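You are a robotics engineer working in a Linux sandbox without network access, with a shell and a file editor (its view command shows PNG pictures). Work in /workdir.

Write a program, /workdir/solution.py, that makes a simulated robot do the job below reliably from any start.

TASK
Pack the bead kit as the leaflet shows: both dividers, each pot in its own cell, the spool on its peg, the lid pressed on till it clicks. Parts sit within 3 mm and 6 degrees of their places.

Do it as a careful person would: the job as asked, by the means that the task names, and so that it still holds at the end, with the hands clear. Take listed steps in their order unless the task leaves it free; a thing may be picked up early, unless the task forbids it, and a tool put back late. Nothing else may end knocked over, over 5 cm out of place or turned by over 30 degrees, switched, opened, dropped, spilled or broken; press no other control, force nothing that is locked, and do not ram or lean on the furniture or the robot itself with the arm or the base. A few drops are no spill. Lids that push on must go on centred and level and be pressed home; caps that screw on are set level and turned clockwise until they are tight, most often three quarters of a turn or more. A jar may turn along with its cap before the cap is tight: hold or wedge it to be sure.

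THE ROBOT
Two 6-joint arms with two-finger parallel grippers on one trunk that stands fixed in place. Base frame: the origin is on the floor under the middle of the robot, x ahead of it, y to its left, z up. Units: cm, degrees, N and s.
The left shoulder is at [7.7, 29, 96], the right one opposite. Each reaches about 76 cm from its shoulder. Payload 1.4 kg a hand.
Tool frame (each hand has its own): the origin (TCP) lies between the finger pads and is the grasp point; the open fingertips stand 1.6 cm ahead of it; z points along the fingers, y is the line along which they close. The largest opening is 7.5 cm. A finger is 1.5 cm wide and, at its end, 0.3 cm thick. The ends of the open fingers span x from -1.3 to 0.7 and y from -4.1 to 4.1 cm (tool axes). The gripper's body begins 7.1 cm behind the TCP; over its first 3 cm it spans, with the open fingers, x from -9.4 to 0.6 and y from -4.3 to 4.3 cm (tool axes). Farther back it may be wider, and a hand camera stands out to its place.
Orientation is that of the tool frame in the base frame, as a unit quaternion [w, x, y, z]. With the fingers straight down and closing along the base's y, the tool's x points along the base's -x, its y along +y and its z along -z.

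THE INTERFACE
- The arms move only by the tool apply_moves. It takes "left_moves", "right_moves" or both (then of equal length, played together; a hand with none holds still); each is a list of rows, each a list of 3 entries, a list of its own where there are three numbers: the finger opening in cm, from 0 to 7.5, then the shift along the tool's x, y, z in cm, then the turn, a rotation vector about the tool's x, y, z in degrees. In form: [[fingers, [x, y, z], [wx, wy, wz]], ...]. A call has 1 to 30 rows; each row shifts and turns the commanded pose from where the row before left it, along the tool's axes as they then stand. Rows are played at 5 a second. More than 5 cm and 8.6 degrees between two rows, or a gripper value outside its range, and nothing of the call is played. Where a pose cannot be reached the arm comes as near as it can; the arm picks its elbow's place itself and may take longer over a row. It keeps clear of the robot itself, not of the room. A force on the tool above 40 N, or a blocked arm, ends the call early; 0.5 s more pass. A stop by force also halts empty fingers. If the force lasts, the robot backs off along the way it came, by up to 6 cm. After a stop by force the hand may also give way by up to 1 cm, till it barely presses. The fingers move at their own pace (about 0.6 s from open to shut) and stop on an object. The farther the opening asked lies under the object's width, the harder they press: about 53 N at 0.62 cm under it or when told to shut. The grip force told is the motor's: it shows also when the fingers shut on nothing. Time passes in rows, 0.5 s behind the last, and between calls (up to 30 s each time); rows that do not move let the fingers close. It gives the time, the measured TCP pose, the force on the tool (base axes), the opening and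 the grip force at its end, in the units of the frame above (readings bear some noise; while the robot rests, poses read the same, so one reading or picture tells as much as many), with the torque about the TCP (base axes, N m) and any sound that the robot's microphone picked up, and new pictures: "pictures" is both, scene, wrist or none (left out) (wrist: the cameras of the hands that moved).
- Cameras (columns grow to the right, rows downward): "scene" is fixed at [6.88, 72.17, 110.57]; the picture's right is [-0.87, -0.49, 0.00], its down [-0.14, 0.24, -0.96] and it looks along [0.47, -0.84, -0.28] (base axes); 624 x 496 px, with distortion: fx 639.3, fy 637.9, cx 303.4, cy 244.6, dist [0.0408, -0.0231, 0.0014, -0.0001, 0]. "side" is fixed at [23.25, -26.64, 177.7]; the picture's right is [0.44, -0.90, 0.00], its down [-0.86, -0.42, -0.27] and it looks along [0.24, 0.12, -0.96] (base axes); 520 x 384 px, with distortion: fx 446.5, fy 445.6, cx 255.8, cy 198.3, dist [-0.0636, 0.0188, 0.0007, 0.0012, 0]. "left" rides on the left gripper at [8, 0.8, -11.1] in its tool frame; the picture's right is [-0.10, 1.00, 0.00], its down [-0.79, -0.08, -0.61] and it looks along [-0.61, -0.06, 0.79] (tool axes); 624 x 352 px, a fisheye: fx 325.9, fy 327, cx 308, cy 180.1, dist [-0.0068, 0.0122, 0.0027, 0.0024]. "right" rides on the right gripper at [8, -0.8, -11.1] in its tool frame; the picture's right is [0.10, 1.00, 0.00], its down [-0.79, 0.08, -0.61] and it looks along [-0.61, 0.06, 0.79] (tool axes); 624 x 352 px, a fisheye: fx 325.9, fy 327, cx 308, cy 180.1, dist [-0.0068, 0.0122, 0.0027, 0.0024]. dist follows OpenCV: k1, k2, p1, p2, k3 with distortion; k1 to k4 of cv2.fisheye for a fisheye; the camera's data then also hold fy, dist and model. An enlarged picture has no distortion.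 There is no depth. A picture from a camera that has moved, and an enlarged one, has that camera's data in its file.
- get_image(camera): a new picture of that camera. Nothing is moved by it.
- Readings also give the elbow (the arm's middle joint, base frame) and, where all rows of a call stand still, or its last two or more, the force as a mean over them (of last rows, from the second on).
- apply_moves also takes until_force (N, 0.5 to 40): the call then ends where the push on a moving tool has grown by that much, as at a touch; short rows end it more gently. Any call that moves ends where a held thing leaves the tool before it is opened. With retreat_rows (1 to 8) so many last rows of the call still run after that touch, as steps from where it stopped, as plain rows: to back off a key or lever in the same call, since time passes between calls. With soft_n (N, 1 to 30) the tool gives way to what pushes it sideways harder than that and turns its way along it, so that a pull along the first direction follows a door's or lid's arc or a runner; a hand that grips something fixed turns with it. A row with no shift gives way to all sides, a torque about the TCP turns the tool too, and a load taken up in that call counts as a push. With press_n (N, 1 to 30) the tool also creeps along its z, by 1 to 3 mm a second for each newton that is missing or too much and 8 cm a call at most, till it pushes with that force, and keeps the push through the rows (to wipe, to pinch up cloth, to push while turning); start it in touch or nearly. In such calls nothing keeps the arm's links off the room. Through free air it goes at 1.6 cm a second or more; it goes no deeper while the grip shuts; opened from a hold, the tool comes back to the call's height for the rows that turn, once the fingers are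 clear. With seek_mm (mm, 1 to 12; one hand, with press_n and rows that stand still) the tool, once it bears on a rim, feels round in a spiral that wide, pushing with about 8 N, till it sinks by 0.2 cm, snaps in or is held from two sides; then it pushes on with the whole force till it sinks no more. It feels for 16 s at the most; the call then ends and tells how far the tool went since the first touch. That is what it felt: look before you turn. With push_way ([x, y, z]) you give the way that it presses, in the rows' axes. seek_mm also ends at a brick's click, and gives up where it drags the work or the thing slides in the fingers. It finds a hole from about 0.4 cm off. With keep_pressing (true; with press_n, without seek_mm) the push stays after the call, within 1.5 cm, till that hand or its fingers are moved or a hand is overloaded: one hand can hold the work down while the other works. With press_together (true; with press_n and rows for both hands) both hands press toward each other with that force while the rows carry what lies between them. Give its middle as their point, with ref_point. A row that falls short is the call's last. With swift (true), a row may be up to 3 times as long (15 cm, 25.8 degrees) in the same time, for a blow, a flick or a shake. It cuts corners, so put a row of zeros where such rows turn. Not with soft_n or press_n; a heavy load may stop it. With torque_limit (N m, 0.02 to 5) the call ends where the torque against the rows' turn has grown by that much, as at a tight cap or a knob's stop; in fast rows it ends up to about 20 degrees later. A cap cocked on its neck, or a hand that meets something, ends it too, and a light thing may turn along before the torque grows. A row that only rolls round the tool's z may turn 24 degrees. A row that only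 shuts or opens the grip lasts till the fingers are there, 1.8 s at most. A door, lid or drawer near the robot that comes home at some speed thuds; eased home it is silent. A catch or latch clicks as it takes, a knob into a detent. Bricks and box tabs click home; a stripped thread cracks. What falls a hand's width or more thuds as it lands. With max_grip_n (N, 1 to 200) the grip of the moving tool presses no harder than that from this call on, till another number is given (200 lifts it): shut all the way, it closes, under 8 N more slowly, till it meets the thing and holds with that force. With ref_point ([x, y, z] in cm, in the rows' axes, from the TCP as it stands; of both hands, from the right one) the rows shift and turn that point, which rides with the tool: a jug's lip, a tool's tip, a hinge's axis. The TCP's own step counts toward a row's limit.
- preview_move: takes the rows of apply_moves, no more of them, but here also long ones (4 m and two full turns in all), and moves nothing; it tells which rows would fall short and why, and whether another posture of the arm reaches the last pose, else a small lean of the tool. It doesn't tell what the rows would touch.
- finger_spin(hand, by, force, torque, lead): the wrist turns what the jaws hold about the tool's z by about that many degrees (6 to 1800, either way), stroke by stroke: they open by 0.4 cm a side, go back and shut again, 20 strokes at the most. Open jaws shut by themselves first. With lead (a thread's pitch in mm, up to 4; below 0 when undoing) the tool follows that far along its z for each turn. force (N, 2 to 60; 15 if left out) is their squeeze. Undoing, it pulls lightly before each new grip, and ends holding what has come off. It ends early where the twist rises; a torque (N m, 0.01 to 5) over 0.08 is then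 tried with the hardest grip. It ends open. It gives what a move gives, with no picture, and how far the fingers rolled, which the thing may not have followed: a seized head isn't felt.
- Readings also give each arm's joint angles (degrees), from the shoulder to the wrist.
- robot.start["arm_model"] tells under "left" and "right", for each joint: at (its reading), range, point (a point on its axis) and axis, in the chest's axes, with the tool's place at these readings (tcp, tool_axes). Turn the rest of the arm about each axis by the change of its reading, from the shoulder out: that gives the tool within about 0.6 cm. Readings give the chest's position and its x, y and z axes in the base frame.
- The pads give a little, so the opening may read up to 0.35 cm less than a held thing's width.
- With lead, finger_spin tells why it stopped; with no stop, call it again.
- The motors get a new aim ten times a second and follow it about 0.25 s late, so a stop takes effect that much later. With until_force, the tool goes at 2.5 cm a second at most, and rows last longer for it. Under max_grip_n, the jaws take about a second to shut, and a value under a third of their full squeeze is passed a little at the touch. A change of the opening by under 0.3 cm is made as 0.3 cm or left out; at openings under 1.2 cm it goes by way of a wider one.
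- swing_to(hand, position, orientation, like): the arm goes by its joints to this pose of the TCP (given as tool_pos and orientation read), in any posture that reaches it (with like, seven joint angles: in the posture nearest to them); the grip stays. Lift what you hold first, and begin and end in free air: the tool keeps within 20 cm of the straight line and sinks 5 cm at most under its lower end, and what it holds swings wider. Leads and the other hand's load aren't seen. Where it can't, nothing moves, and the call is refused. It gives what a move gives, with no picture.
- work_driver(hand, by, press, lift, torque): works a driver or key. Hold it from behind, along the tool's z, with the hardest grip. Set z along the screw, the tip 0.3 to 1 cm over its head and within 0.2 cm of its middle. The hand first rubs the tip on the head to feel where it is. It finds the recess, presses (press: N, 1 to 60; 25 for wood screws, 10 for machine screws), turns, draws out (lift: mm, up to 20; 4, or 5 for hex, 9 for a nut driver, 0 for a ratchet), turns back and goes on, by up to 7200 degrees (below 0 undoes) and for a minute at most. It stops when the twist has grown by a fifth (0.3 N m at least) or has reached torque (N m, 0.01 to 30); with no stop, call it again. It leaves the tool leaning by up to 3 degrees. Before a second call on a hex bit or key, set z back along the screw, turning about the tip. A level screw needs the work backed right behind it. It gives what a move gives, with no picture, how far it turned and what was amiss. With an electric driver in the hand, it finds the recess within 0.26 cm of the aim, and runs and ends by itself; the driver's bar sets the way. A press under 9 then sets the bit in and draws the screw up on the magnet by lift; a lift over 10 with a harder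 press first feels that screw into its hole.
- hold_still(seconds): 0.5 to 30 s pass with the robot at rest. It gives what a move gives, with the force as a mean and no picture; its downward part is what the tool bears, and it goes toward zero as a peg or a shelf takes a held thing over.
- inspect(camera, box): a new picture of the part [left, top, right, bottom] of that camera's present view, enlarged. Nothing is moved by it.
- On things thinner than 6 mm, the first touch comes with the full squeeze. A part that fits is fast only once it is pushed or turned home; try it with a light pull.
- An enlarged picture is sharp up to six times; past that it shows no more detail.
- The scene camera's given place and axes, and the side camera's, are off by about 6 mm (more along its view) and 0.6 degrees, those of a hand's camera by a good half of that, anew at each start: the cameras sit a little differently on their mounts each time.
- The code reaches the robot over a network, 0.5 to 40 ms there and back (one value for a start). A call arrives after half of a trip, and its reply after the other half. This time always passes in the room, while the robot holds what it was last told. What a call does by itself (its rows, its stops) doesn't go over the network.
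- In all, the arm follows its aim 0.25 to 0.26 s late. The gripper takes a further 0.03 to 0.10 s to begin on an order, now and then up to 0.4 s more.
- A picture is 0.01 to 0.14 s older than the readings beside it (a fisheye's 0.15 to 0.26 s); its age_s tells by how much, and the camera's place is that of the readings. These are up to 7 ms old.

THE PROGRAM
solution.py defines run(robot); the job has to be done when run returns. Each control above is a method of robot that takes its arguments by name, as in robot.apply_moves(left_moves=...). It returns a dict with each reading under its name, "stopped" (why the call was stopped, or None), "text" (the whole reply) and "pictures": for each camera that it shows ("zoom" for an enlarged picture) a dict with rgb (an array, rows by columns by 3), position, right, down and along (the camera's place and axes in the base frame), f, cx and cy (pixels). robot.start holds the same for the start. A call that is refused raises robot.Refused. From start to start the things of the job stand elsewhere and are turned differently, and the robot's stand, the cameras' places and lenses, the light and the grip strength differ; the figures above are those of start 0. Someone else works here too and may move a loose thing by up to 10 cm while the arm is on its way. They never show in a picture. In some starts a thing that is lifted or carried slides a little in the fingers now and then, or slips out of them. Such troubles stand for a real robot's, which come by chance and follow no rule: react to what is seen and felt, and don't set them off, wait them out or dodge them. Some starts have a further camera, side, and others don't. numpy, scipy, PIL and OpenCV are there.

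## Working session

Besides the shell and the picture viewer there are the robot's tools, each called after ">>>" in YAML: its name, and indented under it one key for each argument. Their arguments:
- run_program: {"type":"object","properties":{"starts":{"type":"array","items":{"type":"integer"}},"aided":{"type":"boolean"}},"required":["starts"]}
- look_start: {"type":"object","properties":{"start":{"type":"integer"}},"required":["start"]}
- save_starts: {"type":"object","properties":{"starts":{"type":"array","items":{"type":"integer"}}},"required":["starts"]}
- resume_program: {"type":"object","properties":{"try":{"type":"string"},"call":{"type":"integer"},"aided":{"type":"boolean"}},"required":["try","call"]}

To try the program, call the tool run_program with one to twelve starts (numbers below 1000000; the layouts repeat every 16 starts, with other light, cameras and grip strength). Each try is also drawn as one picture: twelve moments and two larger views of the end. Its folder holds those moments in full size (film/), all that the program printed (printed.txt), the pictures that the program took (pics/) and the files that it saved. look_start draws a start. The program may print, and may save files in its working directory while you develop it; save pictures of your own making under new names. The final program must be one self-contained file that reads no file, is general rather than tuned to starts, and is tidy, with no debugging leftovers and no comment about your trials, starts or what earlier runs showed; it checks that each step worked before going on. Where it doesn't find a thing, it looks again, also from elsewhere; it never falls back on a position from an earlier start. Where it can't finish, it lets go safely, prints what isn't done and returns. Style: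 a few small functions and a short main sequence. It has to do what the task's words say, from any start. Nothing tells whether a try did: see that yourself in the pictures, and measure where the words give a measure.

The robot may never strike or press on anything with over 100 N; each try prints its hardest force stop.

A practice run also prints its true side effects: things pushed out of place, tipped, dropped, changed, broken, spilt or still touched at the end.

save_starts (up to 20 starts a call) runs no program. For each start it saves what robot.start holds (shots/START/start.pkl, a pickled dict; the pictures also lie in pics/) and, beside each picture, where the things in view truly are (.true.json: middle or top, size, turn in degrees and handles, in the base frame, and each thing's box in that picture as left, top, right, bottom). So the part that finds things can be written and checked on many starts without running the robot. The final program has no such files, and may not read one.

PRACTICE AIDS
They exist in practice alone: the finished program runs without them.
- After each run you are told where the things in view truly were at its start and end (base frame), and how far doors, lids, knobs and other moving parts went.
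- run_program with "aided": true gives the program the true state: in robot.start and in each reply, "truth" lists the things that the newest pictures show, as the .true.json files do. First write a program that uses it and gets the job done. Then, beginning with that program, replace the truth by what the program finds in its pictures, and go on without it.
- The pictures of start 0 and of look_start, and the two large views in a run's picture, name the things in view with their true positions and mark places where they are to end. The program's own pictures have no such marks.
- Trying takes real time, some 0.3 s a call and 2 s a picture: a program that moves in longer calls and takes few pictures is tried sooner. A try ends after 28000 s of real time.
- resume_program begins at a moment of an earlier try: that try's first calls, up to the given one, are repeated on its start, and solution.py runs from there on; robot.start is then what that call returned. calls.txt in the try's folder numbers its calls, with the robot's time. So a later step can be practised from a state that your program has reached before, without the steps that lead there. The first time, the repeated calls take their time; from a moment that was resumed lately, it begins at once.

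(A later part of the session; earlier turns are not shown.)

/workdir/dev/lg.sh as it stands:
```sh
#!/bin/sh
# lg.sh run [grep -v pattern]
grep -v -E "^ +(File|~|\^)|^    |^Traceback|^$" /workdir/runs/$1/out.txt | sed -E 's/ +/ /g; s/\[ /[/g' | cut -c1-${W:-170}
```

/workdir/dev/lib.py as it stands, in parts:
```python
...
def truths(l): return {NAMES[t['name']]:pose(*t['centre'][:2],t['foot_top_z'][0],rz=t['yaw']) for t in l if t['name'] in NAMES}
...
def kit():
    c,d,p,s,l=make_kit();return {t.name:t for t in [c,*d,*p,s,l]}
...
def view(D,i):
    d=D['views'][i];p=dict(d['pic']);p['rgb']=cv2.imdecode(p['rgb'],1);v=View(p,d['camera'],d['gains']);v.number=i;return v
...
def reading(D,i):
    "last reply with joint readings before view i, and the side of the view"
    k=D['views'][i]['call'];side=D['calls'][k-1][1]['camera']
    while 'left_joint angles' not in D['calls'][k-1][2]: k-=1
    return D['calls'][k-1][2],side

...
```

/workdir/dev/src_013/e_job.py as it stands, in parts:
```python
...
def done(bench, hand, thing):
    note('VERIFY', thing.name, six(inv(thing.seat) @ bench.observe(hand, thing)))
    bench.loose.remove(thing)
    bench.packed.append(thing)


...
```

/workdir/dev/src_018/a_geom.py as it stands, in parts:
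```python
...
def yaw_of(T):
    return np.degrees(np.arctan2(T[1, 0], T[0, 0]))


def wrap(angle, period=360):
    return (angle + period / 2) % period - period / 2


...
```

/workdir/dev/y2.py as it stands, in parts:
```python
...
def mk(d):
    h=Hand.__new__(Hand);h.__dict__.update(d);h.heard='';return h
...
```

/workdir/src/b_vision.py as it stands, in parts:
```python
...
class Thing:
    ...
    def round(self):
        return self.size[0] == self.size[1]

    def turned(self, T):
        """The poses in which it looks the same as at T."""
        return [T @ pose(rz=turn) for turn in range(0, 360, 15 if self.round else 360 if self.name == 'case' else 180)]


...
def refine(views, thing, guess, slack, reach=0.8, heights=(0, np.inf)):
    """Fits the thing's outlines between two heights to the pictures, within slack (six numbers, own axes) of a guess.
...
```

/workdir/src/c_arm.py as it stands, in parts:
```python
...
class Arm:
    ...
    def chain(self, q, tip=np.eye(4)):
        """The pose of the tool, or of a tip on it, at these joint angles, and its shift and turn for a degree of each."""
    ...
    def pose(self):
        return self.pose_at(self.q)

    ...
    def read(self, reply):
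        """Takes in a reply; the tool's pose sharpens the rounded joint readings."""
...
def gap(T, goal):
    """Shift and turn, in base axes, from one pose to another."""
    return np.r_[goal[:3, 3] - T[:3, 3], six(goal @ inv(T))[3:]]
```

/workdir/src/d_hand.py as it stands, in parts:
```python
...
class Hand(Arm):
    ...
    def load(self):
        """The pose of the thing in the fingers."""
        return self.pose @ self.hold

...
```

```bash
cd /workdir/dev && cat > y3.py <<'E'
from y2 import *
def data(run):
    D=load(run);st=pickle.loads(list(D['snaps'].values())[-1][1]);H={h['side']:mk(h) for h in st['hands']};K=kit()
    out={'left':[],'right':[]};done=set()
    for f in D['fits']:
        v=D['views'][f['view']];n=f['name']
        if f['support']>0.8 and n in v['truth'] and f['view'] not in done and len(f['views'])==1 and 'div' not in n and f['args'][0][0]>=1:
            r,side=reading(D,f['view']);tr=truths([dict(v['truth'][n])])[n];h=H[side];h.read(r)
            if n=='case' and abs(wrap(yaw_of(tr)-yaw_of(f['T'])))>20: continue
            if any(abs(h.q-o[0]).max()<5 for o in out[side]): continue
            V=view(D,f['view']);V.camera=f['camera']
            T,s=refine([V],K[n],f['T'],(2,2,3,6,6,8) if n in('case','lid') else (2,2,3,.3,.3,.01),0.5)
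            if s<0.8: continue
            if n=='lid': tr=min(K[n].turned(tr),key=lambda A:abs(wrap(yaw_of(A)-yaw_of(T))))
            up=pose(z=K[n].size[2]-.4 if K[n].round else 1.5)
            done.add(f['view']);out[side].append((h.q.copy(),inv(f['camera'])@T@up,tr@up,n))
    return H,out
if __name__=='__main__':
  A={r:data(r) for r in sys.argv[1:]};pickle.dump({r:({s:{k:v for k,v in h.__dict__.items()} for s,h in H.items()},o) for r,(H,o) in A.items()},open('y3.pkl','wb'))
E
python3 y3.py 019_start22 019_start32 019_start33 019_start39 019_start24 019_start28 015_start19 015_start17 015_start21
cat > y4.py <<'E'
from y2 import *
A=pickle.load(open('y3.pkl','rb'))
MODELS={'joints':[4]*6+[1e-3]*12+[.4]*3,'j+toolrot':[4]*6+[1e-3]*3+[3]*3+[1e-3]*6+[.4]*3,'j+toolshift':[4]*6+[1]*3+[1e-3]*9+[.4]*3,'j+base':[4]*6+[1e-3]*6+[1]*3+[1]*3+[.4]*3,'tool':[1e-3]*6+[1]*3+[3]*3+[1e-3]*6+[.4]*3}
for name,sig in MODELS.items():
  tot=0;n=0;print(name)
  for run,(H,out) in A.items():
    for s,o in out.items():
        if len(o)<8: continue
        h=mk(H[s]);B=pose(*h.base,80)
        def res(x):
            x=x*sig;r=[]
            for q,S,tr,nm in o:
                T=B@pose(*x[12:18])@inv(B)@h.chain(q+x[:6])[0]@pose(*x[6:12])@h.mount@pose(0,0,0,*x[18:21])@S
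                r.append(gap(T,tr)/([.12,.12,.12,.4,.4,.5] if nm in('case','lid') else [.2,.2,.2,1e3,1e3,1e4]))
            return np.concatenate(r+[x/sig])
        f=least_squares(res,np.zeros(21),max_nfev=8);x=f.x*sig;tot+=2*f.cost;n+=len(o)
        print('  ',run[4:],s[0],len(o),'chi2 %.0f'%(2*f.cost),x[np.array(sig)>.01].round(1).tolist())
  print(name,tot,n)
E
python3 y4.py
```

```text
joints
   start22 l 14 chi2 609 [0.1, -4.4, 6.3, -6.1, -1.3, 4.1, -0.0, -0.2, 1.5]
   start22 r 8 chi2 80 [-0.1, -0.6, 0.4, -0.7, -0.4, 0.5, 0.1, 0.2, -1.0]
   start32 l 15 chi2 141 [0.4, -1.3, 2.3, -2.5, -0.4, -0.4, -0.3, 0.1, 1.1]
   start32 r 23 chi2 98 [-0.0, 0.9, -1.5, 1.6, 0.8, -3.8, -0.0, 0.1, 0.4]
   start33 l 14 chi2 72 [0.6, -0.1, 0.2, -0.9, 0.9, 0.9, 0.2, -0.1, 0.9]
   start33 r 19 chi2 493 [1.0, -1.8, 2.3, -3.7, -0.7, -1.3, 0.2, 0.3, -1.1]
   start39 l 19 chi2 97 [0.0, -0.8, 1.2, -1.1, 0.2, 1.8, -0.1, -0.1, 0.4]
   start39 r 16 chi2 107 [0.2, -0.3, 0.6, -0.9, -0.2, -0.5, -0.2, -0.0, -1.0]
   start24 l 18 chi2 126 [1.7, -1.9, 2.2, -3.3, 2.8, 0.2, -0.1, 0.0, 0.8]
   start24 r 18 chi2 91 [0.3, 0.7, -0.6, 0.5, 0.9, -3.4, -0.5, -0.4, -1.0]
   start28 l 12 chi2 65 [-1.4, 1.7, -2.2, 3.6, -1.3, -1.5, -0.2, 0.2, -0.3]
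   start28 r 24 chi2 200 [-1.5, -0.2, 0.6, 0.1, -3.3, 1.8, -0.0, -0.0, -0.3]
   start19 l 13 chi2 74 [0.1, -0.7, 1.0, -1.4, -0.2, -1.1, -0.1, -0.1, 0.4]
   start19 r 31 chi2 1018 [-2.9, 4.0, -5.9, 8.6, -1.2, -1.6, -0.0, 0.1, 0.2]
   start17 l 15 chi2 82 [0.5, -0.4, 0.9, -1.3, 0.8, 0.4, -0.4, -0.0, 0.4]
   start17 r 18 chi2 452 [1.0, -2.1, 2.8, -4.1, -0.7, -2.0, -0.0, 0.1, -0.6]
   start21 l 16 chi2 129 [-1.0, 1.8, -2.8, 3.5, -0.2, -1.8, 0.0, -0.2, -0.5]
   start21 r 20 chi2 1247 [-1.0, 3.5, -4.4, 6.4, 1.9, -2.0, -0.5, 0.2, 0.3]
joints 5180.210255324997 313
j+toolrot
   start22 l 14 chi2 527 [-0.0, -3.8, 4.6, -4.7, -1.2, 4.4, -1.2, -2.5, 1.2, 1.9, -0.8, -0.0]
   start22 r 8 chi2 63 [-0.1, -0.5, 0.1, -0.4, -0.3, 1.9, 0.9, -0.9, -2.1, 0.8, 0.4, -0.0]
   start32 l 15 chi2 117 [0.3, -1.2, 1.7, -2.0, -0.5, -0.1, -1.0, -1.1, 0.9, 0.5, -0.3, 0.0]
   start32 r 23 chi2 95 [-0.0, 0.9, -1.3, 1.4, 0.8, -3.4, -0.4, 0.3, -0.1, -0.2, -0.1, -0.0]
   start33 l 14 chi2 64 [0.5, -0.0, 0.0, -0.7, 0.9, 1.3, -0.8, -0.2, 1.1, 0.3, -0.2, 0.0]
   start33 r 19 chi2 483 [0.9, -1.8, 2.3, -3.7, -0.7, -0.7, 0.8, 0.0, -1.5, 0.1, 0.4, -0.0]
   start39 l 19 chi2 92 [0.0, -0.6, 0.7, -0.7, 0.2, 1.9, -0.3, -0.6, 0.4, 0.3, -0.2, -0.0]
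   start39 r 16 chi2 95 [0.2, -0.2, 0.1, -0.5, -0.2, -0.0, 0.9, -0.5, -1.2, 0.1, 0.1, -0.0]
   start24 l 18 chi2 115 [1.6, -1.7, 1.7, -2.8, 2.7, 0.7, -0.7, -0.8, 1.1, 0.4, -0.2, 0.0]
   start24 r 18 chi2 80 [0.3, 0.8, -0.8, 0.7, 0.9, -3.5, 0.9, -0.5, -0.5, -0.2, -0.1, -0.0]
   start28 l 12 chi2 64 [-1.4, 1.7, -2.1, 3.5, -1.3, -2.1, 0.2, 0.2, -0.8, -0.3, 0.2, 0.0]
   start28 r 24 chi2 197 [-1.6, -0.2, 0.4, 0.2, -3.2, 1.7, 0.3, -0.4, -0.1, 0.2, 0.1, 0.0]
   start19 l 13 chi2 68 [0.1, -0.6, 0.6, -1.0, -0.2, -0.6, -0.2, -0.6, 0.9, 0.4, -0.1, 0.0]
   start19 r 31 chi2 978 [-3.0, 3.6, -4.8, 7.8, -1.2, 0.1, -0.3, 1.4, -1.9, -1.1, -0.4, -0.0]
   start17 l 15 chi2 71 [0.5, -0.2, 0.2, -0.8, 0.8, 0.7, -0.3, -1.0, 0.6, 0.4, -0.2, 0.0]
   start17 r 18 chi2 443 [1.0, -2.0, 2.5, -3.8, -0.7, -2.4, 0.6, -0.6, -0.0, 0.4, 0.2, 0.0]
   start21 l 16 chi2 125 [-1.0, 1.7, -2.6, 3.4, -0.2, -1.2, 0.6, 0.3, 0.2, -0.2, 0.1, 0.0]
   start21 r 20 chi2 1106 [-1.2, 2.7, -2.0, 4.6, 1.6, 2.6, -0.4, 3.4, -5.2, -3.2, -0.8, -0.0]
j+toolrot 4784.849658249346 313
j+toolshift
   start22 l 14 chi2 291 [0.3, -2.1, 5.3, -6.8, -0.9, 2.9, 0.6, -0.2, -1.2, -1.0, 0.4, 0.3]
   start22 r 8 chi2 45 [-0.1, -0.1, 1.4, -2.0, -0.3, -0.4, 0.1, 0.3, -0.6, -0.3, -0.4, -0.4]
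   start32 l 15 chi2 90 [0.5, -0.3, 1.4, -2.4, -0.3, -1.1, 0.3, -0.2, -0.4, -0.7, 0.6, 0.5]
   start32 r 23 chi2 95 [-0.0, 1.0, -1.3, 1.3, 0.8, -3.5, -0.1, -0.1, -0.1, 0.0, 0.3, 0.2]
   start33 l 14 chi2 58 [0.6, 0.2, 0.4, -1.3, 0.9, 0.1, 0.1, -0.2, -0.3, 0.1, 0.4, 0.4]
   start33 r 19 chi2 404 [1.0, -0.8, 3.3, -5.6, -0.6, -2.5, -0.0, 0.3, -1.1, 0.0, -0.3, -0.3]
   start39 l 19 chi2 82 [0.1, -0.2, 0.8, -1.1, 0.3, 1.4, 0.2, -0.1, -0.2, -0.3, 0.1, 0.1]
   start39 r 16 chi2 83 [0.1, 0.2, 0.9, -1.7, -0.1, -1.4, 0.0, 0.3, -0.5, -0.4, -0.5, -0.4]
   start24 l 18 chi2 105 [1.7, -1.2, 1.7, -3.2, 2.8, -0.4, 0.2, -0.2, -0.2, -0.4, 0.4, 0.3]
   start24 r 18 chi2 87 [0.3, 0.8, -0.6, 0.5, 0.9, -3.9, 0.0, 0.2, -0.1, -0.6, -0.7, -0.6]
   start28 l 12 chi2 52 [-1.5, 1.3, -2.5, 4.2, -1.3, -1.1, -0.0, 0.1, 0.4, -0.0, -0.0, -0.0]
   start28 r 24 chi2 171 [-1.5, 0.4, 0.7, -0.5, -3.2, 1.5, 0.0, 0.1, -0.5, -0.2, -0.1, -0.1]
   start19 l 13 chi2 58 [0.1, -0.2, 1.1, -1.8, -0.2, -1.5, 0.1, -0.1, -0.4, -0.3, 0.1, 0.1]
   start19 r 31 chi2 850 [-2.9, 2.6, -5.7, 9.5, -1.3, -1.5, -0.3, 0.0, 1.0, 0.5, -0.0, -0.0]
   start17 l 15 chi2 61 [0.6, 0.2, 0.7, -1.6, 0.9, 0.0, 0.2, -0.1, -0.3, -0.6, 0.2, 0.1]
   start17 r 18 chi2 294 [1.0, -0.8, 4.1, -6.6, -0.6, -2.6, 0.0, 0.2, -1.4, -0.3, -0.2, -0.2]
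   start21 l 16 chi2 114 [-1.1, 1.3, -2.8, 3.9, -0.3, -1.4, -0.1, 0.1, 0.4, 0.2, -0.4, -0.3]
   start21 r 20 chi2 932 [-1.2, 1.3, -1.2, 5.0, 1.5, -2.0, -0.9, 0.2, 0.3, 0.5, -0.0, -0.0]
j+toolshift 3871.3895004214382 313
j+base
   start22 l 14 chi2 39 [0.4, 0.6, -0.8, -4.0, -0.3, 2.9, -2.0, 0.7, 0.3, -0.5, -0.2, -0.0, -0.2, 0.1, -0.0]
   start22 r 8 chi2 14 [-0.6, 0.7, -1.0, -0.7, -0.3, -0.6, -0.9, -0.0, -0.1, -0.2, -0.6, -0.0, 0.0, 0.0, -0.0]
   start32 l 15 chi2 21 [0.3, 0.8, 0.3, -2.5, -0.6, -0.8, -0.6, 0.4, 0.3, 0.4, -1.0, -0.0, -0.1, 0.0, 0.1]
   start32 r 23 chi2 51 [-0.1, 0.6, 0.2, 0.6, 0.6, -3.8, 0.4, 0.3, 0.3, -0.1, -0.4, -0.0, 0.1, 0.2, 0.5]
   start33 l 14 chi2 25 [-0.0, 0.8, -0.6, -0.9, 0.7, -0.1, -0.6, -0.1, 0.1, 0.2, -0.7, 0.0, 0.3, 0.0, 0.2]
   start33 r 19 chi2 39 [-0.2, 0.5, -0.3, -3.9, -0.8, -3.2, -1.6, -0.1, 0.2, -0.3, -0.6, -0.0, 0.2, 0.1, 0.1]
   start39 l 19 chi2 40 [-0.1, 0.8, -0.7, -0.6, 0.3, 1.0, -0.5, 0.1, -0.0, -0.0, -0.6, 0.0, 0.0, -0.0, -0.4]
   start39 r 16 chi2 30 [-0.1, 0.7, 0.1, -1.4, -0.5, -1.3, -0.4, -0.1, 0.1, -0.3, -1.0, -0.0, -0.0, -0.1, -0.2]
   start24 l 18 chi2 27 [0.6, 0.2, 0.4, -3.1, 2.8, -1.3, -1.0, -0.5, 0.1, -0.0, -0.8, -0.0, 0.0, 0.0, -0.1]
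   start24 r 18 chi2 32 [0.2, 0.8, 0.6, -0.5, 0.5, -3.9, 0.2, 0.1, 0.1, -0.4, -1.1, 0.0, -0.3, -0.4, -0.2]
   start28 l 12 chi2 30 [-0.6, 1.0, -1.0, 3.3, -1.6, -0.4, 0.9, 0.4, -0.1, 0.3, -0.5, 0.0, -0.0, 0.0, -0.1]
   start28 r 24 chi2 35 [-0.8, 1.0, 0.1, -0.7, -3.5, 2.1, 0.1, -0.8, 0.4, -0.4, -0.9, -0.0, 0.2, 0.0, 0.3]
   start19 l 13 chi2 24 [-0.1, 0.6, -0.4, -1.2, -0.3, -1.6, -0.5, 0.1, 0.1, 0.2, -0.6, 0.0, 0.0, -0.2, -0.1]
   start19 r 31 chi2 76 [-0.5, 0.5, 0.7, 6.5, -1.7, 0.9, 3.0, -0.4, -0.3, 0.0, -0.9, -0.0, 0.1, 0.0, -0.3]
   start17 l 15 chi2 28 [0.3, 1.1, -0.3, -1.3, 0.7, -0.0, -0.3, 0.1, 0.1, -0.1, -1.0, -0.0, -0.1, -0.1, 0.0]
   start17 r 18 chi2 30 [-0.2, 0.4, -0.3, -4.0, -0.9, -3.7, -1.7, -0.1, 0.4, -0.5, -0.4, -0.0, 0.1, 0.0, 0.2]
   start21 l 16 chi2 31 [-0.5, 0.9, -0.1, 2.6, -0.4, -1.2, 1.1, -0.0, 0.0, -0.1, -0.6, 0.0, -0.0, -0.1, -0.4]
   start21 r 20 chi2 516 [-1.0, -0.3, 2.9, 3.6, 1.3, -1.3, 1.8, 1.0, 0.6, -0.5, -0.1, -0.1, -0.3, 0.3, -0.3]
j+base 1091.2552577743247 313
tool
   start22 l 14 chi2 1923 [0.1, -0.8, -0.6, -0.8, -3.2, -3.0, -0.1, 0.0, -0.0]
   start22 r 8 chi2 120 [0.1, 0.3, -0.2, 0.9, -0.8, -0.1, -0.0, -0.0, -0.0]
   start32 l 15 chi2 378 [0.0, -0.4, -0.1, -0.9, -1.5, 1.3, -0.0, -0.0, 0.0]
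   start32 r 23 chi2 357 [0.0, -0.5, 0.0, 0.0, 0.7, -3.6, 0.0, 0.0, -0.1]
   start33 l 14 chi2 261 [-0.2, -0.2, 0.1, -1.3, 0.3, 0.6, 0.0, 0.0, 0.0]
   start33 r 19 chi2 2670 [-0.5, 0.4, -0.1, 0.9, -1.7, -3.6, -0.0, 0.0, -0.1]
   start39 l 19 chi2 138 [0.0, -0.1, -0.1, -0.4, -0.6, -1.4, -0.0, 0.0, -0.0]
   start39 r 16 chi2 158 [-0.2, 0.1, -0.0, 0.9, -0.8, -1.5, -0.0, 0.0, -0.0]
   start24 l 18 chi2 1585 [-0.4, -0.4, -0.2, -2.9, -1.5, 1.9, -0.0, 0.0, 0.1]
   start24 r 18 chi2 169 [0.0, -0.4, 0.2, 1.1, 0.0, -4.3, 0.0, 0.0, -0.1]
   start28 l 12 chi2 1880 [0.6, 0.7, 0.2, 1.3, 0.6, 0.0, 0.0, 0.0, -0.0]
   start28 r 24 chi2 1713 [0.3, -0.0, 0.0, -1.2, -0.6, 2.6, -0.0, -0.0, 0.0]
   start19 l 13 chi2 229 [-0.1, -0.1, -0.1, -0.3, -0.8, 1.6, -0.0, -0.0, 0.0]
   start19 r 31 chi2 14482 [0.8, -1.8, 0.3, -1.0, 4.1, 0.5, 0.1, -0.1, 0.0]
   start17 l 15 chi2 261 [-0.0, -0.2, 0.1, -0.8, -0.8, 0.5, -0.0, -0.0, 0.0]
   start17 r 18 chi2 2553 [-0.4, 0.5, -0.1, 0.6, -2.1, -3.5, -0.1, 0.0, -0.1]
   start21 l 16 chi2 1129 [0.4, 0.7, 0.1, 1.3, 1.3, 0.4, 0.0, -0.0, -0.0]
   start21 r 20 chi2 7542 [0.5, -1.6, 0.7, -0.0, 3.5, -2.4, 0.1, -0.0, -0.0]
tool 37547.472949109906 313
```

```bash
cd /workdir/dev && cat > y5.py <<'E'
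from y2 import *
A=pickle.load(open('y3.pkl','rb'))
sig=[4]*6+[3]*3+[.4]*3;X=[]
for run,(H,out) in A.items():
    for s,o in out.items():
        h=mk(H[s])
        def res(x):
            x=x*sig;r=[]
            for q,S,tr,nm in o:
                T=pose(*x[6:9])@h.chain(q+x[:6])[0]@h.mount@pose(0,0,0,*x[9:12])@S
                r.append(gap(T,tr)/([.12,.12,.12,.4,.4,.5] if nm in('case','lid') else [.2,.2,.2,1e3,1e3,1e4]))
            return np.concatenate(r+[x/sig])
        f=least_squares(res,np.zeros(12),max_nfev=12,loss='soft_l1',f_scale=2);x=f.x*sig;X.append(x)
        e0=gap(h.chain(h.at)[0],pose(*x[6:9])@h.chain(h.at+x[:6])[0])[:3]
        print('  ',run[4:],s[0],len(o),'chi2 %.0f'%(2*f.cost),x.round(1).tolist(),'err at start',e0.round(2),h.at.round())
X=np.array(X);M=np.c_[X[:,:6],np.ones(len(X))];c=np.linalg.lstsq(M,X[:,6:9],rcond=None)[0];print(c.T,(M@c-X[:,6:9]).std(0));print(X.mean(0),X.std(0))
for q in ([0,0,90,90,90,0],[0,30,90,60,90,0]): print(-h.chain(np.array(q))[1][:3],h.chain(np.array(q))[0][:3,3])
E
python3 y5.py
```

```text
   start22 l 14 chi2 35 [0.5, 0.2, -0.9, -3.8, -0.5, 3.0, -2.0, 0.9, 0.2, -0.3, 0.1, -0.1] err at start [-0.04  0.00  0.23] [  8.00  13.00  94.00  74.00  89.00   8.00]
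   start22 r 8 chi2 17 [-0.9, 0.7, -0.9, -0.9, -0.2, -1.0, -1.2, 0.2, 0.1, -0.1, -0.1, -0.1] err at start [-0.71 -0.52  0.13] [-25.00   6.00 103.00  71.00  91.00 -25.00]
   start32 l 15 chi2 38 [-0.1, 0.8, 0.1, -2.5, -0.2, -1.3, -1.1, 0.1, 0.5, -0.4, 0.1, 0.5] err at start [-0.18  0.68  0.04] [-28.00   6.00 103.00  71.00  91.00 -28.00]
   start32 r 23 chi2 54 [-0.1, 0.4, 0.4, 0.4, 0.8, -3.7, 0.4, 0.3, 0.4, 0.0, 0.2, 0.3] err at start [ 0.11 -0.31  0.09] [ 14.00  10.00  97.00  72.00  90.00  14.00]
   start33 l 14 chi2 40 [-0.0, 0.7, -0.7, -0.9, 1.0, -0.0, -0.7, -0.2, 0.2, 0.2, 0.0, 0.6] err at start [ 0.02 -0.27  0.02] [ 34.00  20.00  85.00  75.00  90.00  33.00]
   start33 r 19 chi2 52 [-0.1, 0.4, 0.1, -4.3, -0.5, -3.0, -1.7, -0.0, 0.5, 0.2, 0.1, -0.2] err at start [-0.14  0.67  0.07] [ 29.00  12.00  95.00  74.00  90.00  29.00]
   start39 l 19 chi2 45 [-0.1, 0.4, -0.7, -0.5, 0.4, 1.0, -0.6, 0.1, 0.0, -0.1, -0.0, -0.2] err at start [-0.08 -0.03  0.07] [ 28.00  11.00  88.00  80.00  90.00  28.00]
   start39 r 16 chi2 63 [0.0, 0.5, 0.5, -1.9, -0.1, -1.0, -0.4, -0.1, 0.6, -0.2, 0.0, -0.6] err at start [ 0.06  0.20  0.05] [ 33.00  19.00  87.00  75.00  90.00  32.00]
   start24 l 18 chi2 34 [0.5, -0.4, 0.4, -3.1, 2.9, -1.4, -1.2, -0.5, 0.2, -0.1, 0.0, 0.2] err at start [ 0.03 -0.15  0.02] [ 15.00  12.00  96.00  74.00  91.00  15.00]
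   start24 r 18 chi2 73 [0.3, 0.9, 0.3, -0.4, 0.9, -3.4, 0.0, 0.1, 0.5, -0.5, -0.3, -1.0] err at start [ 0.05 -0.31  0.07] [-21.00   6.00 103.00  71.00  91.00 -21.00]
   start28 l 12 chi2 34 [-0.9, 0.9, -0.9, 3.2, -1.4, -0.6, 0.7, 0.2, -0.0, -0.1, 0.1, 0.1] err at start [-0.13 -0.33  0.10] [-35.00   5.00  94.00  80.00  91.00 -35.00]
   start28 r 24 chi2 82 [-0.8, 0.9, 0.3, -1.0, -3.1, 2.3, -0.0, -0.8, 0.7, 0.0, 0.1, -0.2] err at start [ 0.04 -0.00  0.29] [ 29.00  12.00  95.00  73.00  90.00  29.00]
   start19 l 13 chi2 30 [-0.5, 0.5, -0.3, -1.4, -0.1, -1.9, -0.8, -0.1, 0.3, -0.1, -0.2, 0.1] err at start [-0.02 -0.21  0.07] [ 35.00  22.00  82.00  76.00  91.00  34.00]
   start19 r 31 chi2 116 [-0.8, 0.7, 2.0, 4.6, -1.2, 0.3, 2.7, -0.2, 0.9, 0.0, 0.0, -0.0] err at start [ 0.25 -1.49  0.35] [ 28.00  11.00  97.00  72.00  90.00  28.00]
   start17 l 15 chi2 43 [0.3, 0.5, -0.2, -1.2, 0.9, 0.1, -0.5, 0.1, 0.2, -0.4, -0.1, 0.3] err at start [ 0.09 -0.13 -0.09] [ 32.00  17.00  89.00  74.00  90.00  31.00]
   start17 r 18 chi2 45 [-0.2, 0.7, -0.2, -4.2, -0.5, -3.5, -1.8, 0.0, 0.6, 0.0, 0.0, -0.1] err at start [-0.27 -1.34  0.16] [-37.00   5.00 104.00  71.00  91.00 -36.00]
   start21 l 16 chi2 36 [-0.5, 0.3, 0.1, 2.5, -0.4, -1.1, 1.0, 0.0, 0.1, -0.1, -0.1, -0.2] err at start [ 0.09 -0.58  0.09] [-43.00   5.00 104.00  71.00  91.00 -43.00]
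   start21 r 20 chi2 152 [0.2, 0.3, 0.7, 5.5, 1.6, -0.5, 2.3, 0.2, -0.1, -0.4, 0.1, -0.4] err at start [-0.18  0.86  0.16] [-24.00   6.00 103.00  72.00  90.00 -24.00]
[[ 0.30  0.09  0.53  0.40 -0.10 -0.01 -0.04]
 [ 0.74 -0.20 -0.37  0.09 -0.20 -0.07  0.26]
 [-0.05  0.36  0.36 -0.07 -0.03  0.01  0.12]] [ 0.09  0.24  0.05]
[-0.19  0.53 -0.01 -0.55  0.03 -0.89 -0.27  0.02  0.35 -0.13  0.00 -0.06] [ 0.46  0.31  0.70  2.78  1.26  1.81  1.26  0.34  0.27  0.19  0.12  0.37]
[[-0.00 -0.15  0.31  0.42 -0.00 -0.00]
 [-0.39 -0.00  0.00  0.00  0.29 -0.08]
 [ 0.00  0.35  0.35 -0.08 -0.00 -0.00]] [ 28.11 -29.98 104.37]
[[-0.00  0.14  0.54  0.42 -0.00 -0.00]
 [-0.61  0.00  0.00  0.00  0.29 -0.08]
 [ 0.00  0.58  0.35 -0.08 -0.00 -0.00]] [ 41.02 -29.98  87.78]
```

```bash
cd /workdir/dev && cat > y6.py <<'E'
from y2 import *
A=pickle.load(open('y3.pkl','rb'))
for home,ds in eval(sys.argv[1]):
  sig=np.array([1,1,1.2,3,2,2.5]+[ds]*3+[.4]*3);X=[];tot=[]
  for run,(H,out) in A.items():
    for s,o in out.items():
        h=mk(H[s]);q0=np.array(home,float) if home else h.at
        if s=='right' and home: q0=q0*[-1,1,1,1,1,-1]
        P0=h.chain(q0)[0][:3,3]
        def res(x):
            x=x*sig;r=[];sh=P0-h.chain(q0+x[:6])[0][:3,3]+x[6:9]
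            for q,S,tr,nm in o:
                T=pose(*sh)@h.chain(q+x[:6])[0]@h.mount@pose(0,0,0,*x[9:12])@S
                r.append(gap(T,tr)/([.12,.12,.12,.4,.4,.5] if nm in('case','lid') else [.2,.2,.2,1e3,1e3,1e4]))
            return np.concatenate(r+[x/sig])
        f=least_squares(res,np.zeros(12),max_nfev=6,loss='soft_l1',f_scale=2);X.append(f.x*sig);tot.append(2*f.cost)
  print(home,ds,round(sum(tot)),np.round(tot).astype(int).tolist(),'\n   ',np.mean(X,0),'\n   ',np.std(X,0),flush=True)
E
(python3 y6.py "[([0,12,95,73,90,0],.001),([0,12,95,73,90,0],.2),(None,.001),([0,25,95,60,90,0],.001)]" > /tmp/a.txt & python3 y6.py "[([-10,12,95,73,90,-10],.001),([10,12,95,73,90,10],.001),([0,0,105,75,90,0],.001),([0,25,80,75,90,0],.001)]" > /tmp/b.txt; wait); cat /tmp/a.txt /tmp/b.txt
```

```text
[0, 12, 95, 73, 90, 0] 0.001 1311 [63, 40, 50, 73, 44, 66, 62, 69, 48, 93, 54, 96, 42, 118, 58, 77, 61, 197] 
    [-0.03 -0.02  0.87 -0.84 -0.03 -0.54 -0.00  0.00  0.00 -0.06  0.02 -0.11] 
    [ 0.38  0.43  0.66  2.93  1.27  1.88  0.00  0.00  0.00  0.16  0.13  0.51]
[0, 12, 95, 73, 90, 0] 0.2 1102 [40, 22, 40, 57, 42, 55, 47, 65, 37, 77, 39, 87, 32, 132, 45, 67, 38, 181] 
    [-0.11  0.36  0.09 -0.51  0.00 -0.82 -0.01  0.01  0.07 -0.11 -0.01 -0.05] 
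    [ 0.37  0.33  0.55  2.89  1.26  1.85  0.11  0.19  0.07  0.18  0.11  0.38]
None 0.001 3074 [50, 50, 97, 93, 64, 236, 48, 74, 45, 84, 57, 111, 35, 1396, 56, 225, 97, 256] 
    [ 0.02  0.13  0.17 -0.45 -0.02 -0.63 -0.00 -0.00  0.00 -0.12  0.01 -0.11] 
    [ 0.52  0.42  1.17  2.90  1.27  1.84  0.00  0.00  0.00  0.18  0.18  0.42]
[0, 25, 95, 60, 90, 0] 0.001 1429 [64, 38, 52, 80, 44, 65, 62, 67, 50, 89, 58, 95, 44, 220, 57, 80, 69, 195] 
    [ 0.15 -0.01  0.66 -0.63  0.01 -0.44 -0.00  0.00  0.00 -0.08  0.00 -0.05] 
    [ 0.38  0.46  0.57  3.10  1.26  1.82  0.00  0.00  0.00  0.17  0.14  0.46]
[-10, 12, 95, 73, 90, -10] 0.001 1709 [99, 34, 67, 88, 48, 65, 68, 67, 69, 98, 41, 95, 50, 332, 65, 66, 41, 318] 
    [-0.04 -0.02  1.05 -0.98 -0.03 -0.62 -0.00  0.00  0.00 -0.07  0.04 -0.11] 
    [ 0.37  0.49  1.39  2.65  1.26  1.95  0.00  0.00  0.00  0.16  0.18  0.51]
[10, 12, 95, 73, 90, 10] 0.001 1719 [54, 45, 39, 64, 42, 107, 55, 73, 38, 88, 93, 99, 34, 361, 50, 119, 109, 249] 
    [-0.03  0.08  0.68 -0.77  0.01 -0.58 -0.00 -0.00  0.00 -0.08 -0.01 -0.07] 
    [ 0.46  0.38  0.70  2.78  1.25  1.89  0.00  0.00  0.00  0.19  0.11  0.52]
[0, 0, 105, 75, 90, 0] 0.001 1321 [63, 39, 47, 70, 45, 64, 61, 69, 52, 94, 52, 99, 39, 144, 57, 67, 55, 203] 
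    [-0.11  0.00  0.84 -0.85 -0.05 -0.62 -0.00  0.00  0.00 -0.06  0.01 -0.07] 
    [ 0.35  0.34  0.53  3.06  1.26  1.84  0.00  0.00  0.00  0.16  0.13  0.51]
[0, 25, 80, 75, 90, 0] 0.001 1470 [63, 41, 54, 74, 44, 68, 61, 70, 50, 93, 57, 102, 45, 136, 61, 92, 63, 298] 
    [ 0.01 -0.02  0.80 -0.73  0.01 -0.55  0.00  0.00  0.00 -0.06  0.02 -0.11] 
    [ 0.36  0.53  0.68  2.91  1.28  1.86  0.00  0.00  0.00  0.17  0.14  0.47]
```

```bash
cd /workdir && W=200 dev/lg.sh 019_start32 | sed -n '/SNAP pack short/,/SNAP pack pink/p' | grep -v -E " case (left|right)| find " | head -120
```

```text
 353 c176 v55 SNAP pack short divider
 353 c176 v55 case to [41.59 -3.31 73.95 0.00 0.00 50.42] cost 3.80 []
 353 c176 v55 plan case 1.51 ('right', array([41.59, -3.31, 50.42]), 'pitch', 0)
 372 c183 v56 sight case [42.28 -2.73 73.95 -0.03 0.07 138.76] moved [-0.13 0.20 -0.02] score 0.63 support 0.96
 381 c188 v56 gripped 0.21 [0.13 0.01 0.62 -0.07 0.40 -0.05] q [36.54 58.94 62.90 56.72 89.39 -10.73]
 396 c196 v56 set down [0.26 -0.00 0.09 -0.05 -0.06 -0.14]
 401 c200 v56 plan short divider 2.04 ('left', array([43.22, -0.98, -39.44]), 'pitch', 20)
 417 c206 v57 sight short divider [47.55 17.71 74.55 0.00 0.00 -92.13] moved [0.10 1.06 -0.09] score 0.92 support 0.73
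 424 c209 v57 gripped 0.21 [-0.07 -0.12 -0.09 -0.12 -0.02 0.12] q [14.17 45.17 89.11 42.88 70.31 -73.73]
 427 c211 v57 SNAP slot_in 
 437 c217 v59 SEEN short divider [0.23 -0.17 3.84 -0.22 -1.75 -0.40] change [0.35 -0.01 -0.13 -0.00 0.66 -0.03] support 0.79
 440 c218 v59 AIM [-0.99 0.10 -0.01] away [0.03 0.02 -1.05 -0.07 0.04 0.03] q [38.30 44.13 82.66 32.07 90.10 2.39]
 444 c223 v61 SEEN short divider [0.69 -0.06 4.13 0.10 -3.52 -0.09] change [-0.00 -0.01 -0.00 -0.00 -0.01 -0.03] support 0.77
 444 c223 v61 AIM [0.02 0.18 0.02] away [-0.36 0.36 -1.16 0.56 0.86 0.09] q [38.31 44.13 82.53 31.15 90.20 2.41]
 447 c227 v63 SEEN short divider [0.50 0.01 3.80 0.28 -3.00 -0.04] change [0.01 -0.00 0.00 -0.00 0.00 -0.04] support 0.76
 447 c227 v63 AIM [-0.15 -0.01 0.04] away [-0.24 0.19 -0.87 0.10 0.56 0.03] q [38.35 44.50 82.49 31.27 90.40 2.43]
 449 c230 v65 SEEN short divider [0.00 0.03 2.01 0.34 -1.03 -0.31] change [0.00 0.00 -0.01 -0.00 -0.10 -0.00] support 0.73
 449 c230 v65 ENDS [0.01 0.05 1.93 0.00 0.01 2.09]
 451 c233 v67 SEEN short divider [-0.03 0.01 1.27 0.34 -0.18 -0.45] change [-0.01 0.01 -0.00 -0.00 -0.01 0.02] support 0.73
 451 c233 v67 ENDS [-0.03 0.04 1.26 -0.03 -0.03 1.28]
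 451 c233 v67 ENDS [-0.03 0.04 1.26 -0.03 -0.03 1.28]
 452 c236 v69 SEEN short divider [0.04 -0.02 1.40 0.17 -0.05 -0.01] change [0.00 -0.00 0.00 -0.00 0.03 0.03] support 0.72
 452 c236 v69 DOWN [0.04 -0.02 1.39 0.04 -0.03 1.40]
 454 c239 v71 SEEN short divider [0.10 -0.03 0.24 -0.00 -0.32 0.12] change [0.02 -0.00 -0.00 0.00 0.05 0.00] support 0.70
 454 c239 v71 DOWN [0.10 -0.04 0.21 0.10 -0.02 0.26]
 456 c242 v73 SEEN short divider [0.09 -0.02 0.17 0.00 -0.28 0.15] change [-0.01 0.00 -0.00 0.00 0.04 0.01] support 0.72
 456 c242 v73 DOWN [0.09 -0.03 0.15 0.09 -0.01 0.19]
 456 c242 v73 SNAP slot_in 
 461 c246 v75 SEEN short divider [0.45 0.06 4.21 -0.03 -2.49 -0.21] change [-0.03 0.00 0.01 -0.00 -0.01 -0.04] support 0.76
 464 c247 v75 AIM [-1.28 0.12 -0.05] away [0.04 0.03 -1.36 -0.06 0.06 -0.00] q [38.47 42.98 83.99 31.90 90.52 3.30]
 470 c254 v77 SEEN short divider [0.50 -0.05 3.63 0.06 -2.96 0.00] change [0.02 -0.00 0.00 -0.00 -0.03 0.01] support 0.76
 470 c254 v77 AIM [0.01 0.11 -0.05] away [-0.21 0.23 -0.70 0.24 0.39 -0.00] q [38.39 43.84 84.10 30.49 90.50 3.29]
 472 c257 v79 SEEN short divider [-0.02 0.00 1.77 0.10 -0.71 -0.26] change [0.00 0.01 -0.01 -0.00 0.02 0.05] support 0.75
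 472 c257 v79 ENDS [-0.02 0.02 1.72 -0.02 -0.02 1.82]
 472 c257 v79 ENDS [-0.02 0.02 1.72 -0.02 -0.02 1.82]
 472 c257 v79 ENDS [-0.02 0.02 1.72 -0.02 -0.02 1.82]
 474 c260 v81 SEEN short divider [-0.05 0.00 0.99 0.07 0.10 -0.31] change [-0.02 -0.00 0.01 -0.00 -0.03 -0.01] support 0.71
 474 c260 v81 DOWN [-0.05 0.02 0.99 -0.05 -0.02 0.98]
 476 c263 v83 SEEN short divider [0.10 -0.01 0.22 0.04 -0.16 0.08] change [0.04 -0.00 -0.01 0.00 0.09 -0.01] support 0.71
 476 c263 v83 DOWN [0.10 -0.02 0.21 0.10 -0.00 0.23]
 477 c266 v85 SEEN short divider [0.08 -0.00 0.15 0.04 -0.25 0.13] change [-0.01 0.00 -0.01 -0.00 -0.04 0.02] support 0.73
 477 c266 v85 DOWN [0.08 -0.01 0.14 0.08 0.01 0.17]
 477 c266 v85 SNAP slot_in 
 482 c270 v87 SEEN short divider [0.37 0.15 4.05 -0.16 -2.43 -0.27] change [-0.03 0.01 0.02 -0.00 0.07 0.05] support 0.78
 486 c271 v87 AIM [-1.07 0.02 0.09] away [0.02 -0.03 -1.06 0.02 -0.11 0.09] q [38.50 42.39 85.81 30.69 90.52 3.76]
 488 c275 v89 SEEN short divider [0.46 -0.10 3.91 -0.17 -3.11 -0.16] change [0.01 -0.00 -0.00 -0.00 0.07 0.01] support 0.80
 488 c275 v89 AIM [-0.33 0.28 0.06] away [-0.16 0.23 -0.97 0.51 0.37 0.16] q [38.53 42.41 85.86 29.77 90.51 3.79]
 491 c279 v91 SEEN short divider [0.72 -0.05 3.98 -0.02 -3.66 -0.13] change [0.00 -0.00 0.01 -0.00 -0.08 -0.02] support 0.76
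 491 c279 v91 AIM [0.20 0.11 0.09] away [-0.40 0.36 -1.01 0.72 0.91 0.13] q [38.52 42.42 85.90 29.33 90.69 3.79]
 493 c282 v93 SEEN short divider [-0.01 0.02 1.73 0.15 -0.84 -0.33] change [0.01 0.00 -0.02 -0.00 -0.02 0.03] support 0.74
 493 c282 v93 ENDS [-0.01 0.04 1.67 -0.01 -0.01 1.80]
 493 c282 v93 ENDS [-0.01 0.04 1.67 -0.01 -0.01 1.80]
 493 c282 v93 ENDS [-0.01 0.04 1.67 -0.01 -0.01 1.80]
 494 c285 v95 SEEN short divider [-0.01 0.01 1.12 0.16 0.05 -0.24] change [0.00 0.00 0.00 -0.00 0.04 -0.01] support 0.72
 494 c285 v95 DOWN [-0.01 0.03 1.12 -0.01 -0.01 1.11]
 496 c288 v97 SEEN short divider [0.09 0.00 0.24 0.12 -0.16 -0.09] change [0.01 -0.00 -0.00 0.00 0.02 0.00] support 0.72
 496 c288 v97 DOWN [0.09 0.01 0.22 0.09 -0.00 0.25]
 498 c291 v99 SEEN short divider [0.09 0.00 0.21 0.14 -0.21 -0.08] change [0.00 0.00 -0.00 -0.00 -0.02 -0.00] support 0.72
 498 c291 v99 DOWN [0.09 0.01 0.19 0.09 -0.00 0.22]
 498 c291 v99 SNAP slot_in 
 503 c295 v101 SEEN short divider [0.33 0.01 4.08 -0.05 -2.67 -0.24] change [-0.02 0.00 0.02 -0.00 0.04 -0.02] support 0.79
 506 c296 v101 AIM [-1.04 -0.07 -0.14] away [-0.06 0.05 -1.27 0.05 0.04 -0.16] q [38.53 41.69 86.56 30.47 90.92 4.40]
 510 c301 v103 SEEN short divider [0.63 0.03 3.74 -0.05 -3.10 0.18] change [0.00 -0.00 -0.00 -0.00 -0.09 0.00] support 0.76
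 510 c301 v103 AIM [0.17 -0.17 -0.12] away [-0.36 0.26 -0.80 0.41 0.45 -0.18] q [38.48 42.38 86.48 29.39 90.88 4.34]
 516 c308 v105 SEEN short divider [0.69 -0.01 3.80 -0.17 -3.17 0.06] change [-0.00 0.00 0.00 -0.00 -0.03 -0.01] support 0.77
 516 c308 v105 AIM [0.25 -0.03 -0.05] away [-0.39 0.32 -0.86 0.55 0.43 -0.06] q [38.42 42.39 86.35 29.51 90.71 4.30]
 521 c314 v107 SEEN short divider [0.61 -0.01 3.83 -0.16 -2.92 0.03] change [0.01 -0.00 0.00 -0.00 0.00 -0.04] support 0.77
 521 c314 v107 AIM [0.02 -0.02 -0.02] away [-0.32 0.26 -0.91 0.38 0.24 -0.02] q [38.41 42.40 86.20 29.88 90.73 4.30]
 523 c317 v109 SEEN short divider [-0.02 0.01 1.67 0.02 -0.35 -0.40] change [-0.00 0.00 -0.01 -0.00 -0.08 0.04] support 0.75
 523 c317 v109 ENDS [-0.02 0.04 1.64 -0.02 -0.02 1.70]
 523 c317 v109 ENDS [-0.02 0.04 1.64 -0.02 -0.02 1.70]
 523 c317 v109 ENDS [-0.02 0.04 1.64 -0.02 -0.02 1.70]
 524 c320 v111 SEEN short divider [-0.03 -0.00 1.08 -0.01 0.21 -0.23] change [-0.02 -0.00 0.00 -0.00 0.10 -0.03] support 0.73
 524 c320 v111 DOWN [-0.03 0.01 1.10 -0.03 -0.02 1.07]
 526 c323 v113 SEEN short divider [0.09 -0.02 0.23 -0.08 -0.15 -0.03] change [0.03 -0.00 -0.01 0.00 0.02 -0.00] support 0.72
 526 c323 v113 DOWN [0.09 -0.01 0.21 0.09 -0.02 0.24]
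 528 c326 v115 SEEN short divider [0.08 -0.01 0.19 -0.05 -0.12 0.03] change [-0.00 0.01 -0.00 -0.00 0.05 0.01] support 0.72
 528 c326 v115 DOWN [0.08 -0.01 0.18 0.08 -0.01 0.20]
 528 c326 v115 SNAP slot_in 
 533 c330 v117 SEEN short divider [0.44 0.02 4.14 0.15 -2.46 -0.03] change [-0.03 0.00 0.02 -0.00 -0.00 0.03] support 0.75
 536 c331 v117 AIM [-1.00 0.16 0.05] away [0.02 0.03 -1.05 0.04 -0.16 0.11] q [38.45 40.70 88.79 29.40 90.99 4.92]
 540 c336 v119 SEEN short divider [0.59 0.01 4.04 -0.00 -3.29 -0.07] change [0.00 -0.00 -0.00 -0.00 -0.03 0.01] support 0.76
 540 c336 v119 AIM [-0.18 -0.06 0.10] away [-0.33 0.23 -1.09 0.47 0.64 0.07] q [38.45 40.68 88.81 28.57 91.21 4.89]
 542 c339 v121 SEEN short divider [-0.02 0.01 1.70 0.15 -0.49 -0.32] change [0.01 0.00 -0.02 -0.00 -0.05 0.03] support 0.76
 542 c339 v121 ENDS [-0.02 0.04 1.67 -0.02 -0.01 1.74]
 542 c339 v121 ENDS [-0.02 0.04 1.67 -0.02 -0.01 1.74]
 542 c339 v121 ENDS [-0.02 0.04 1.67 -0.02 -0.01 1.74]
 543 c342 v123 SEEN short divider [0.04 -0.00 1.20 0.11 0.12 -0.11] change [-0.02 -0.00 0.00 -0.00 -0.02 -0.02] support 0.74
 543 c342 v123 DOWN [0.04 0.00 1.21 0.04 -0.01 1.19]
 545 c345 v125 SEEN short divider [0.09 -0.02 0.20 0.10 -0.12 0.28] change [0.03 -0.00 -0.01 0.00 0.14 -0.01] support 0.71
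 545 c345 v125 DOWN [0.09 -0.04 0.20 0.09 0.00 0.21]
 546 c348 v127 SEEN short divider [0.09 -0.03 0.17 0.12 -0.19 0.02] change [0.01 -0.01 0.00 0.00 -0.06 -0.04] support 0.71
 546 c348 v127 DOWN [0.09 -0.03 0.16 0.09 -0.02 0.19]
 546 c348 v127 TROUBLE the short divider does not go in
 598 c371 v135 SNAP pack short divider
 598 c371 v135 SNAP slot_in 
 611 c377 v137 SEEN short divider [-0.41 -0.05 3.38 -0.03 -1.92 -0.28] change [-0.02 0.00 0.02 -0.00 0.03 -0.01] support 0.74
 614 c378 v137 AIM [-1.22 0.05 -0.01] away [0.02 0.00 -1.19 -0.06 -0.14 0.01] q [38.40 38.12 93.10 27.80 91.20 5.10]
 620 c384 v139 SEEN short divider [0.57 0.09 3.67 -0.01 -3.03 -0.02] change [-0.01 -0.00 0.00 -0.00 -0.03 -0.03] support 0.74
 620 c384 v139 AIM [0.06 -0.29 0.15] away [-0.36 0.15 -0.74 0.32 0.42 0.02] q [38.37 38.71 93.19 26.46 91.23 5.05]
 621 c387 v141 SEEN short divider [0.56 -0.05 3.69 -0.39 -2.96 -0.19] change [0.00 -0.00 0.00 -0.00 0.02 -0.03] support 0.75
 621 c387 v141 AIM [0.03 0.14 0.15] away [-0.27 0.25 -0.77 0.59 0.14 0.20] q [38.39 38.70 93.15 26.50 90.84 5.03]
 623 c390 v143 SEEN short divider [-0.01 -0.01 1.83 -0.15 -0.77 -0.40] change [0.00 0.01 -0.01 -0.00 -0.09 0.05] support 0.74
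 623 c390 v143 ENDS [-0.01 0.02 1.77 -0.01 -0.04 1.88]
 623 c390 v143 ENDS [-0.01 0.02 1.77 -0.01 -0.04 1.88]
 623 c390 v143 ENDS [-0.01 0.02 1.77 -0.01 -0.04 1.88]
 624 c393 v145 SEEN short divider [0.02 0.01 1.23 0.08 0.19 -0.05] change [-0.00 -0.00 -0.01 -0.00 0.09 0.01] support 0.74
 624 c393 v145 DOWN [0.02 0.02 1.24 0.02 0.01 1.21]
 626 c396 v147 SEEN short divider [0.09 -0.01 0.18 0.03 0.06 0.20] change [0.01 -0.00 -0.01 0.00 0.10 0.02] support 0.72
 626 c396 v147 DOWN [0.09 -0.02 0.19 0.09 0.01 0.18]
 628 c399 v149 SEEN short divider [0.08 -0.01 0.13 0.01 -0.06 0.05] change [-0.01 0.00 0.01 -0.00 -0.06 0.02] support 0.75
 628 c399 v149 DOWN [0.08 -0.01 0.13 0.08 -0.01 0.14]
 634 c403 v149 SNAP pack pink pot
```

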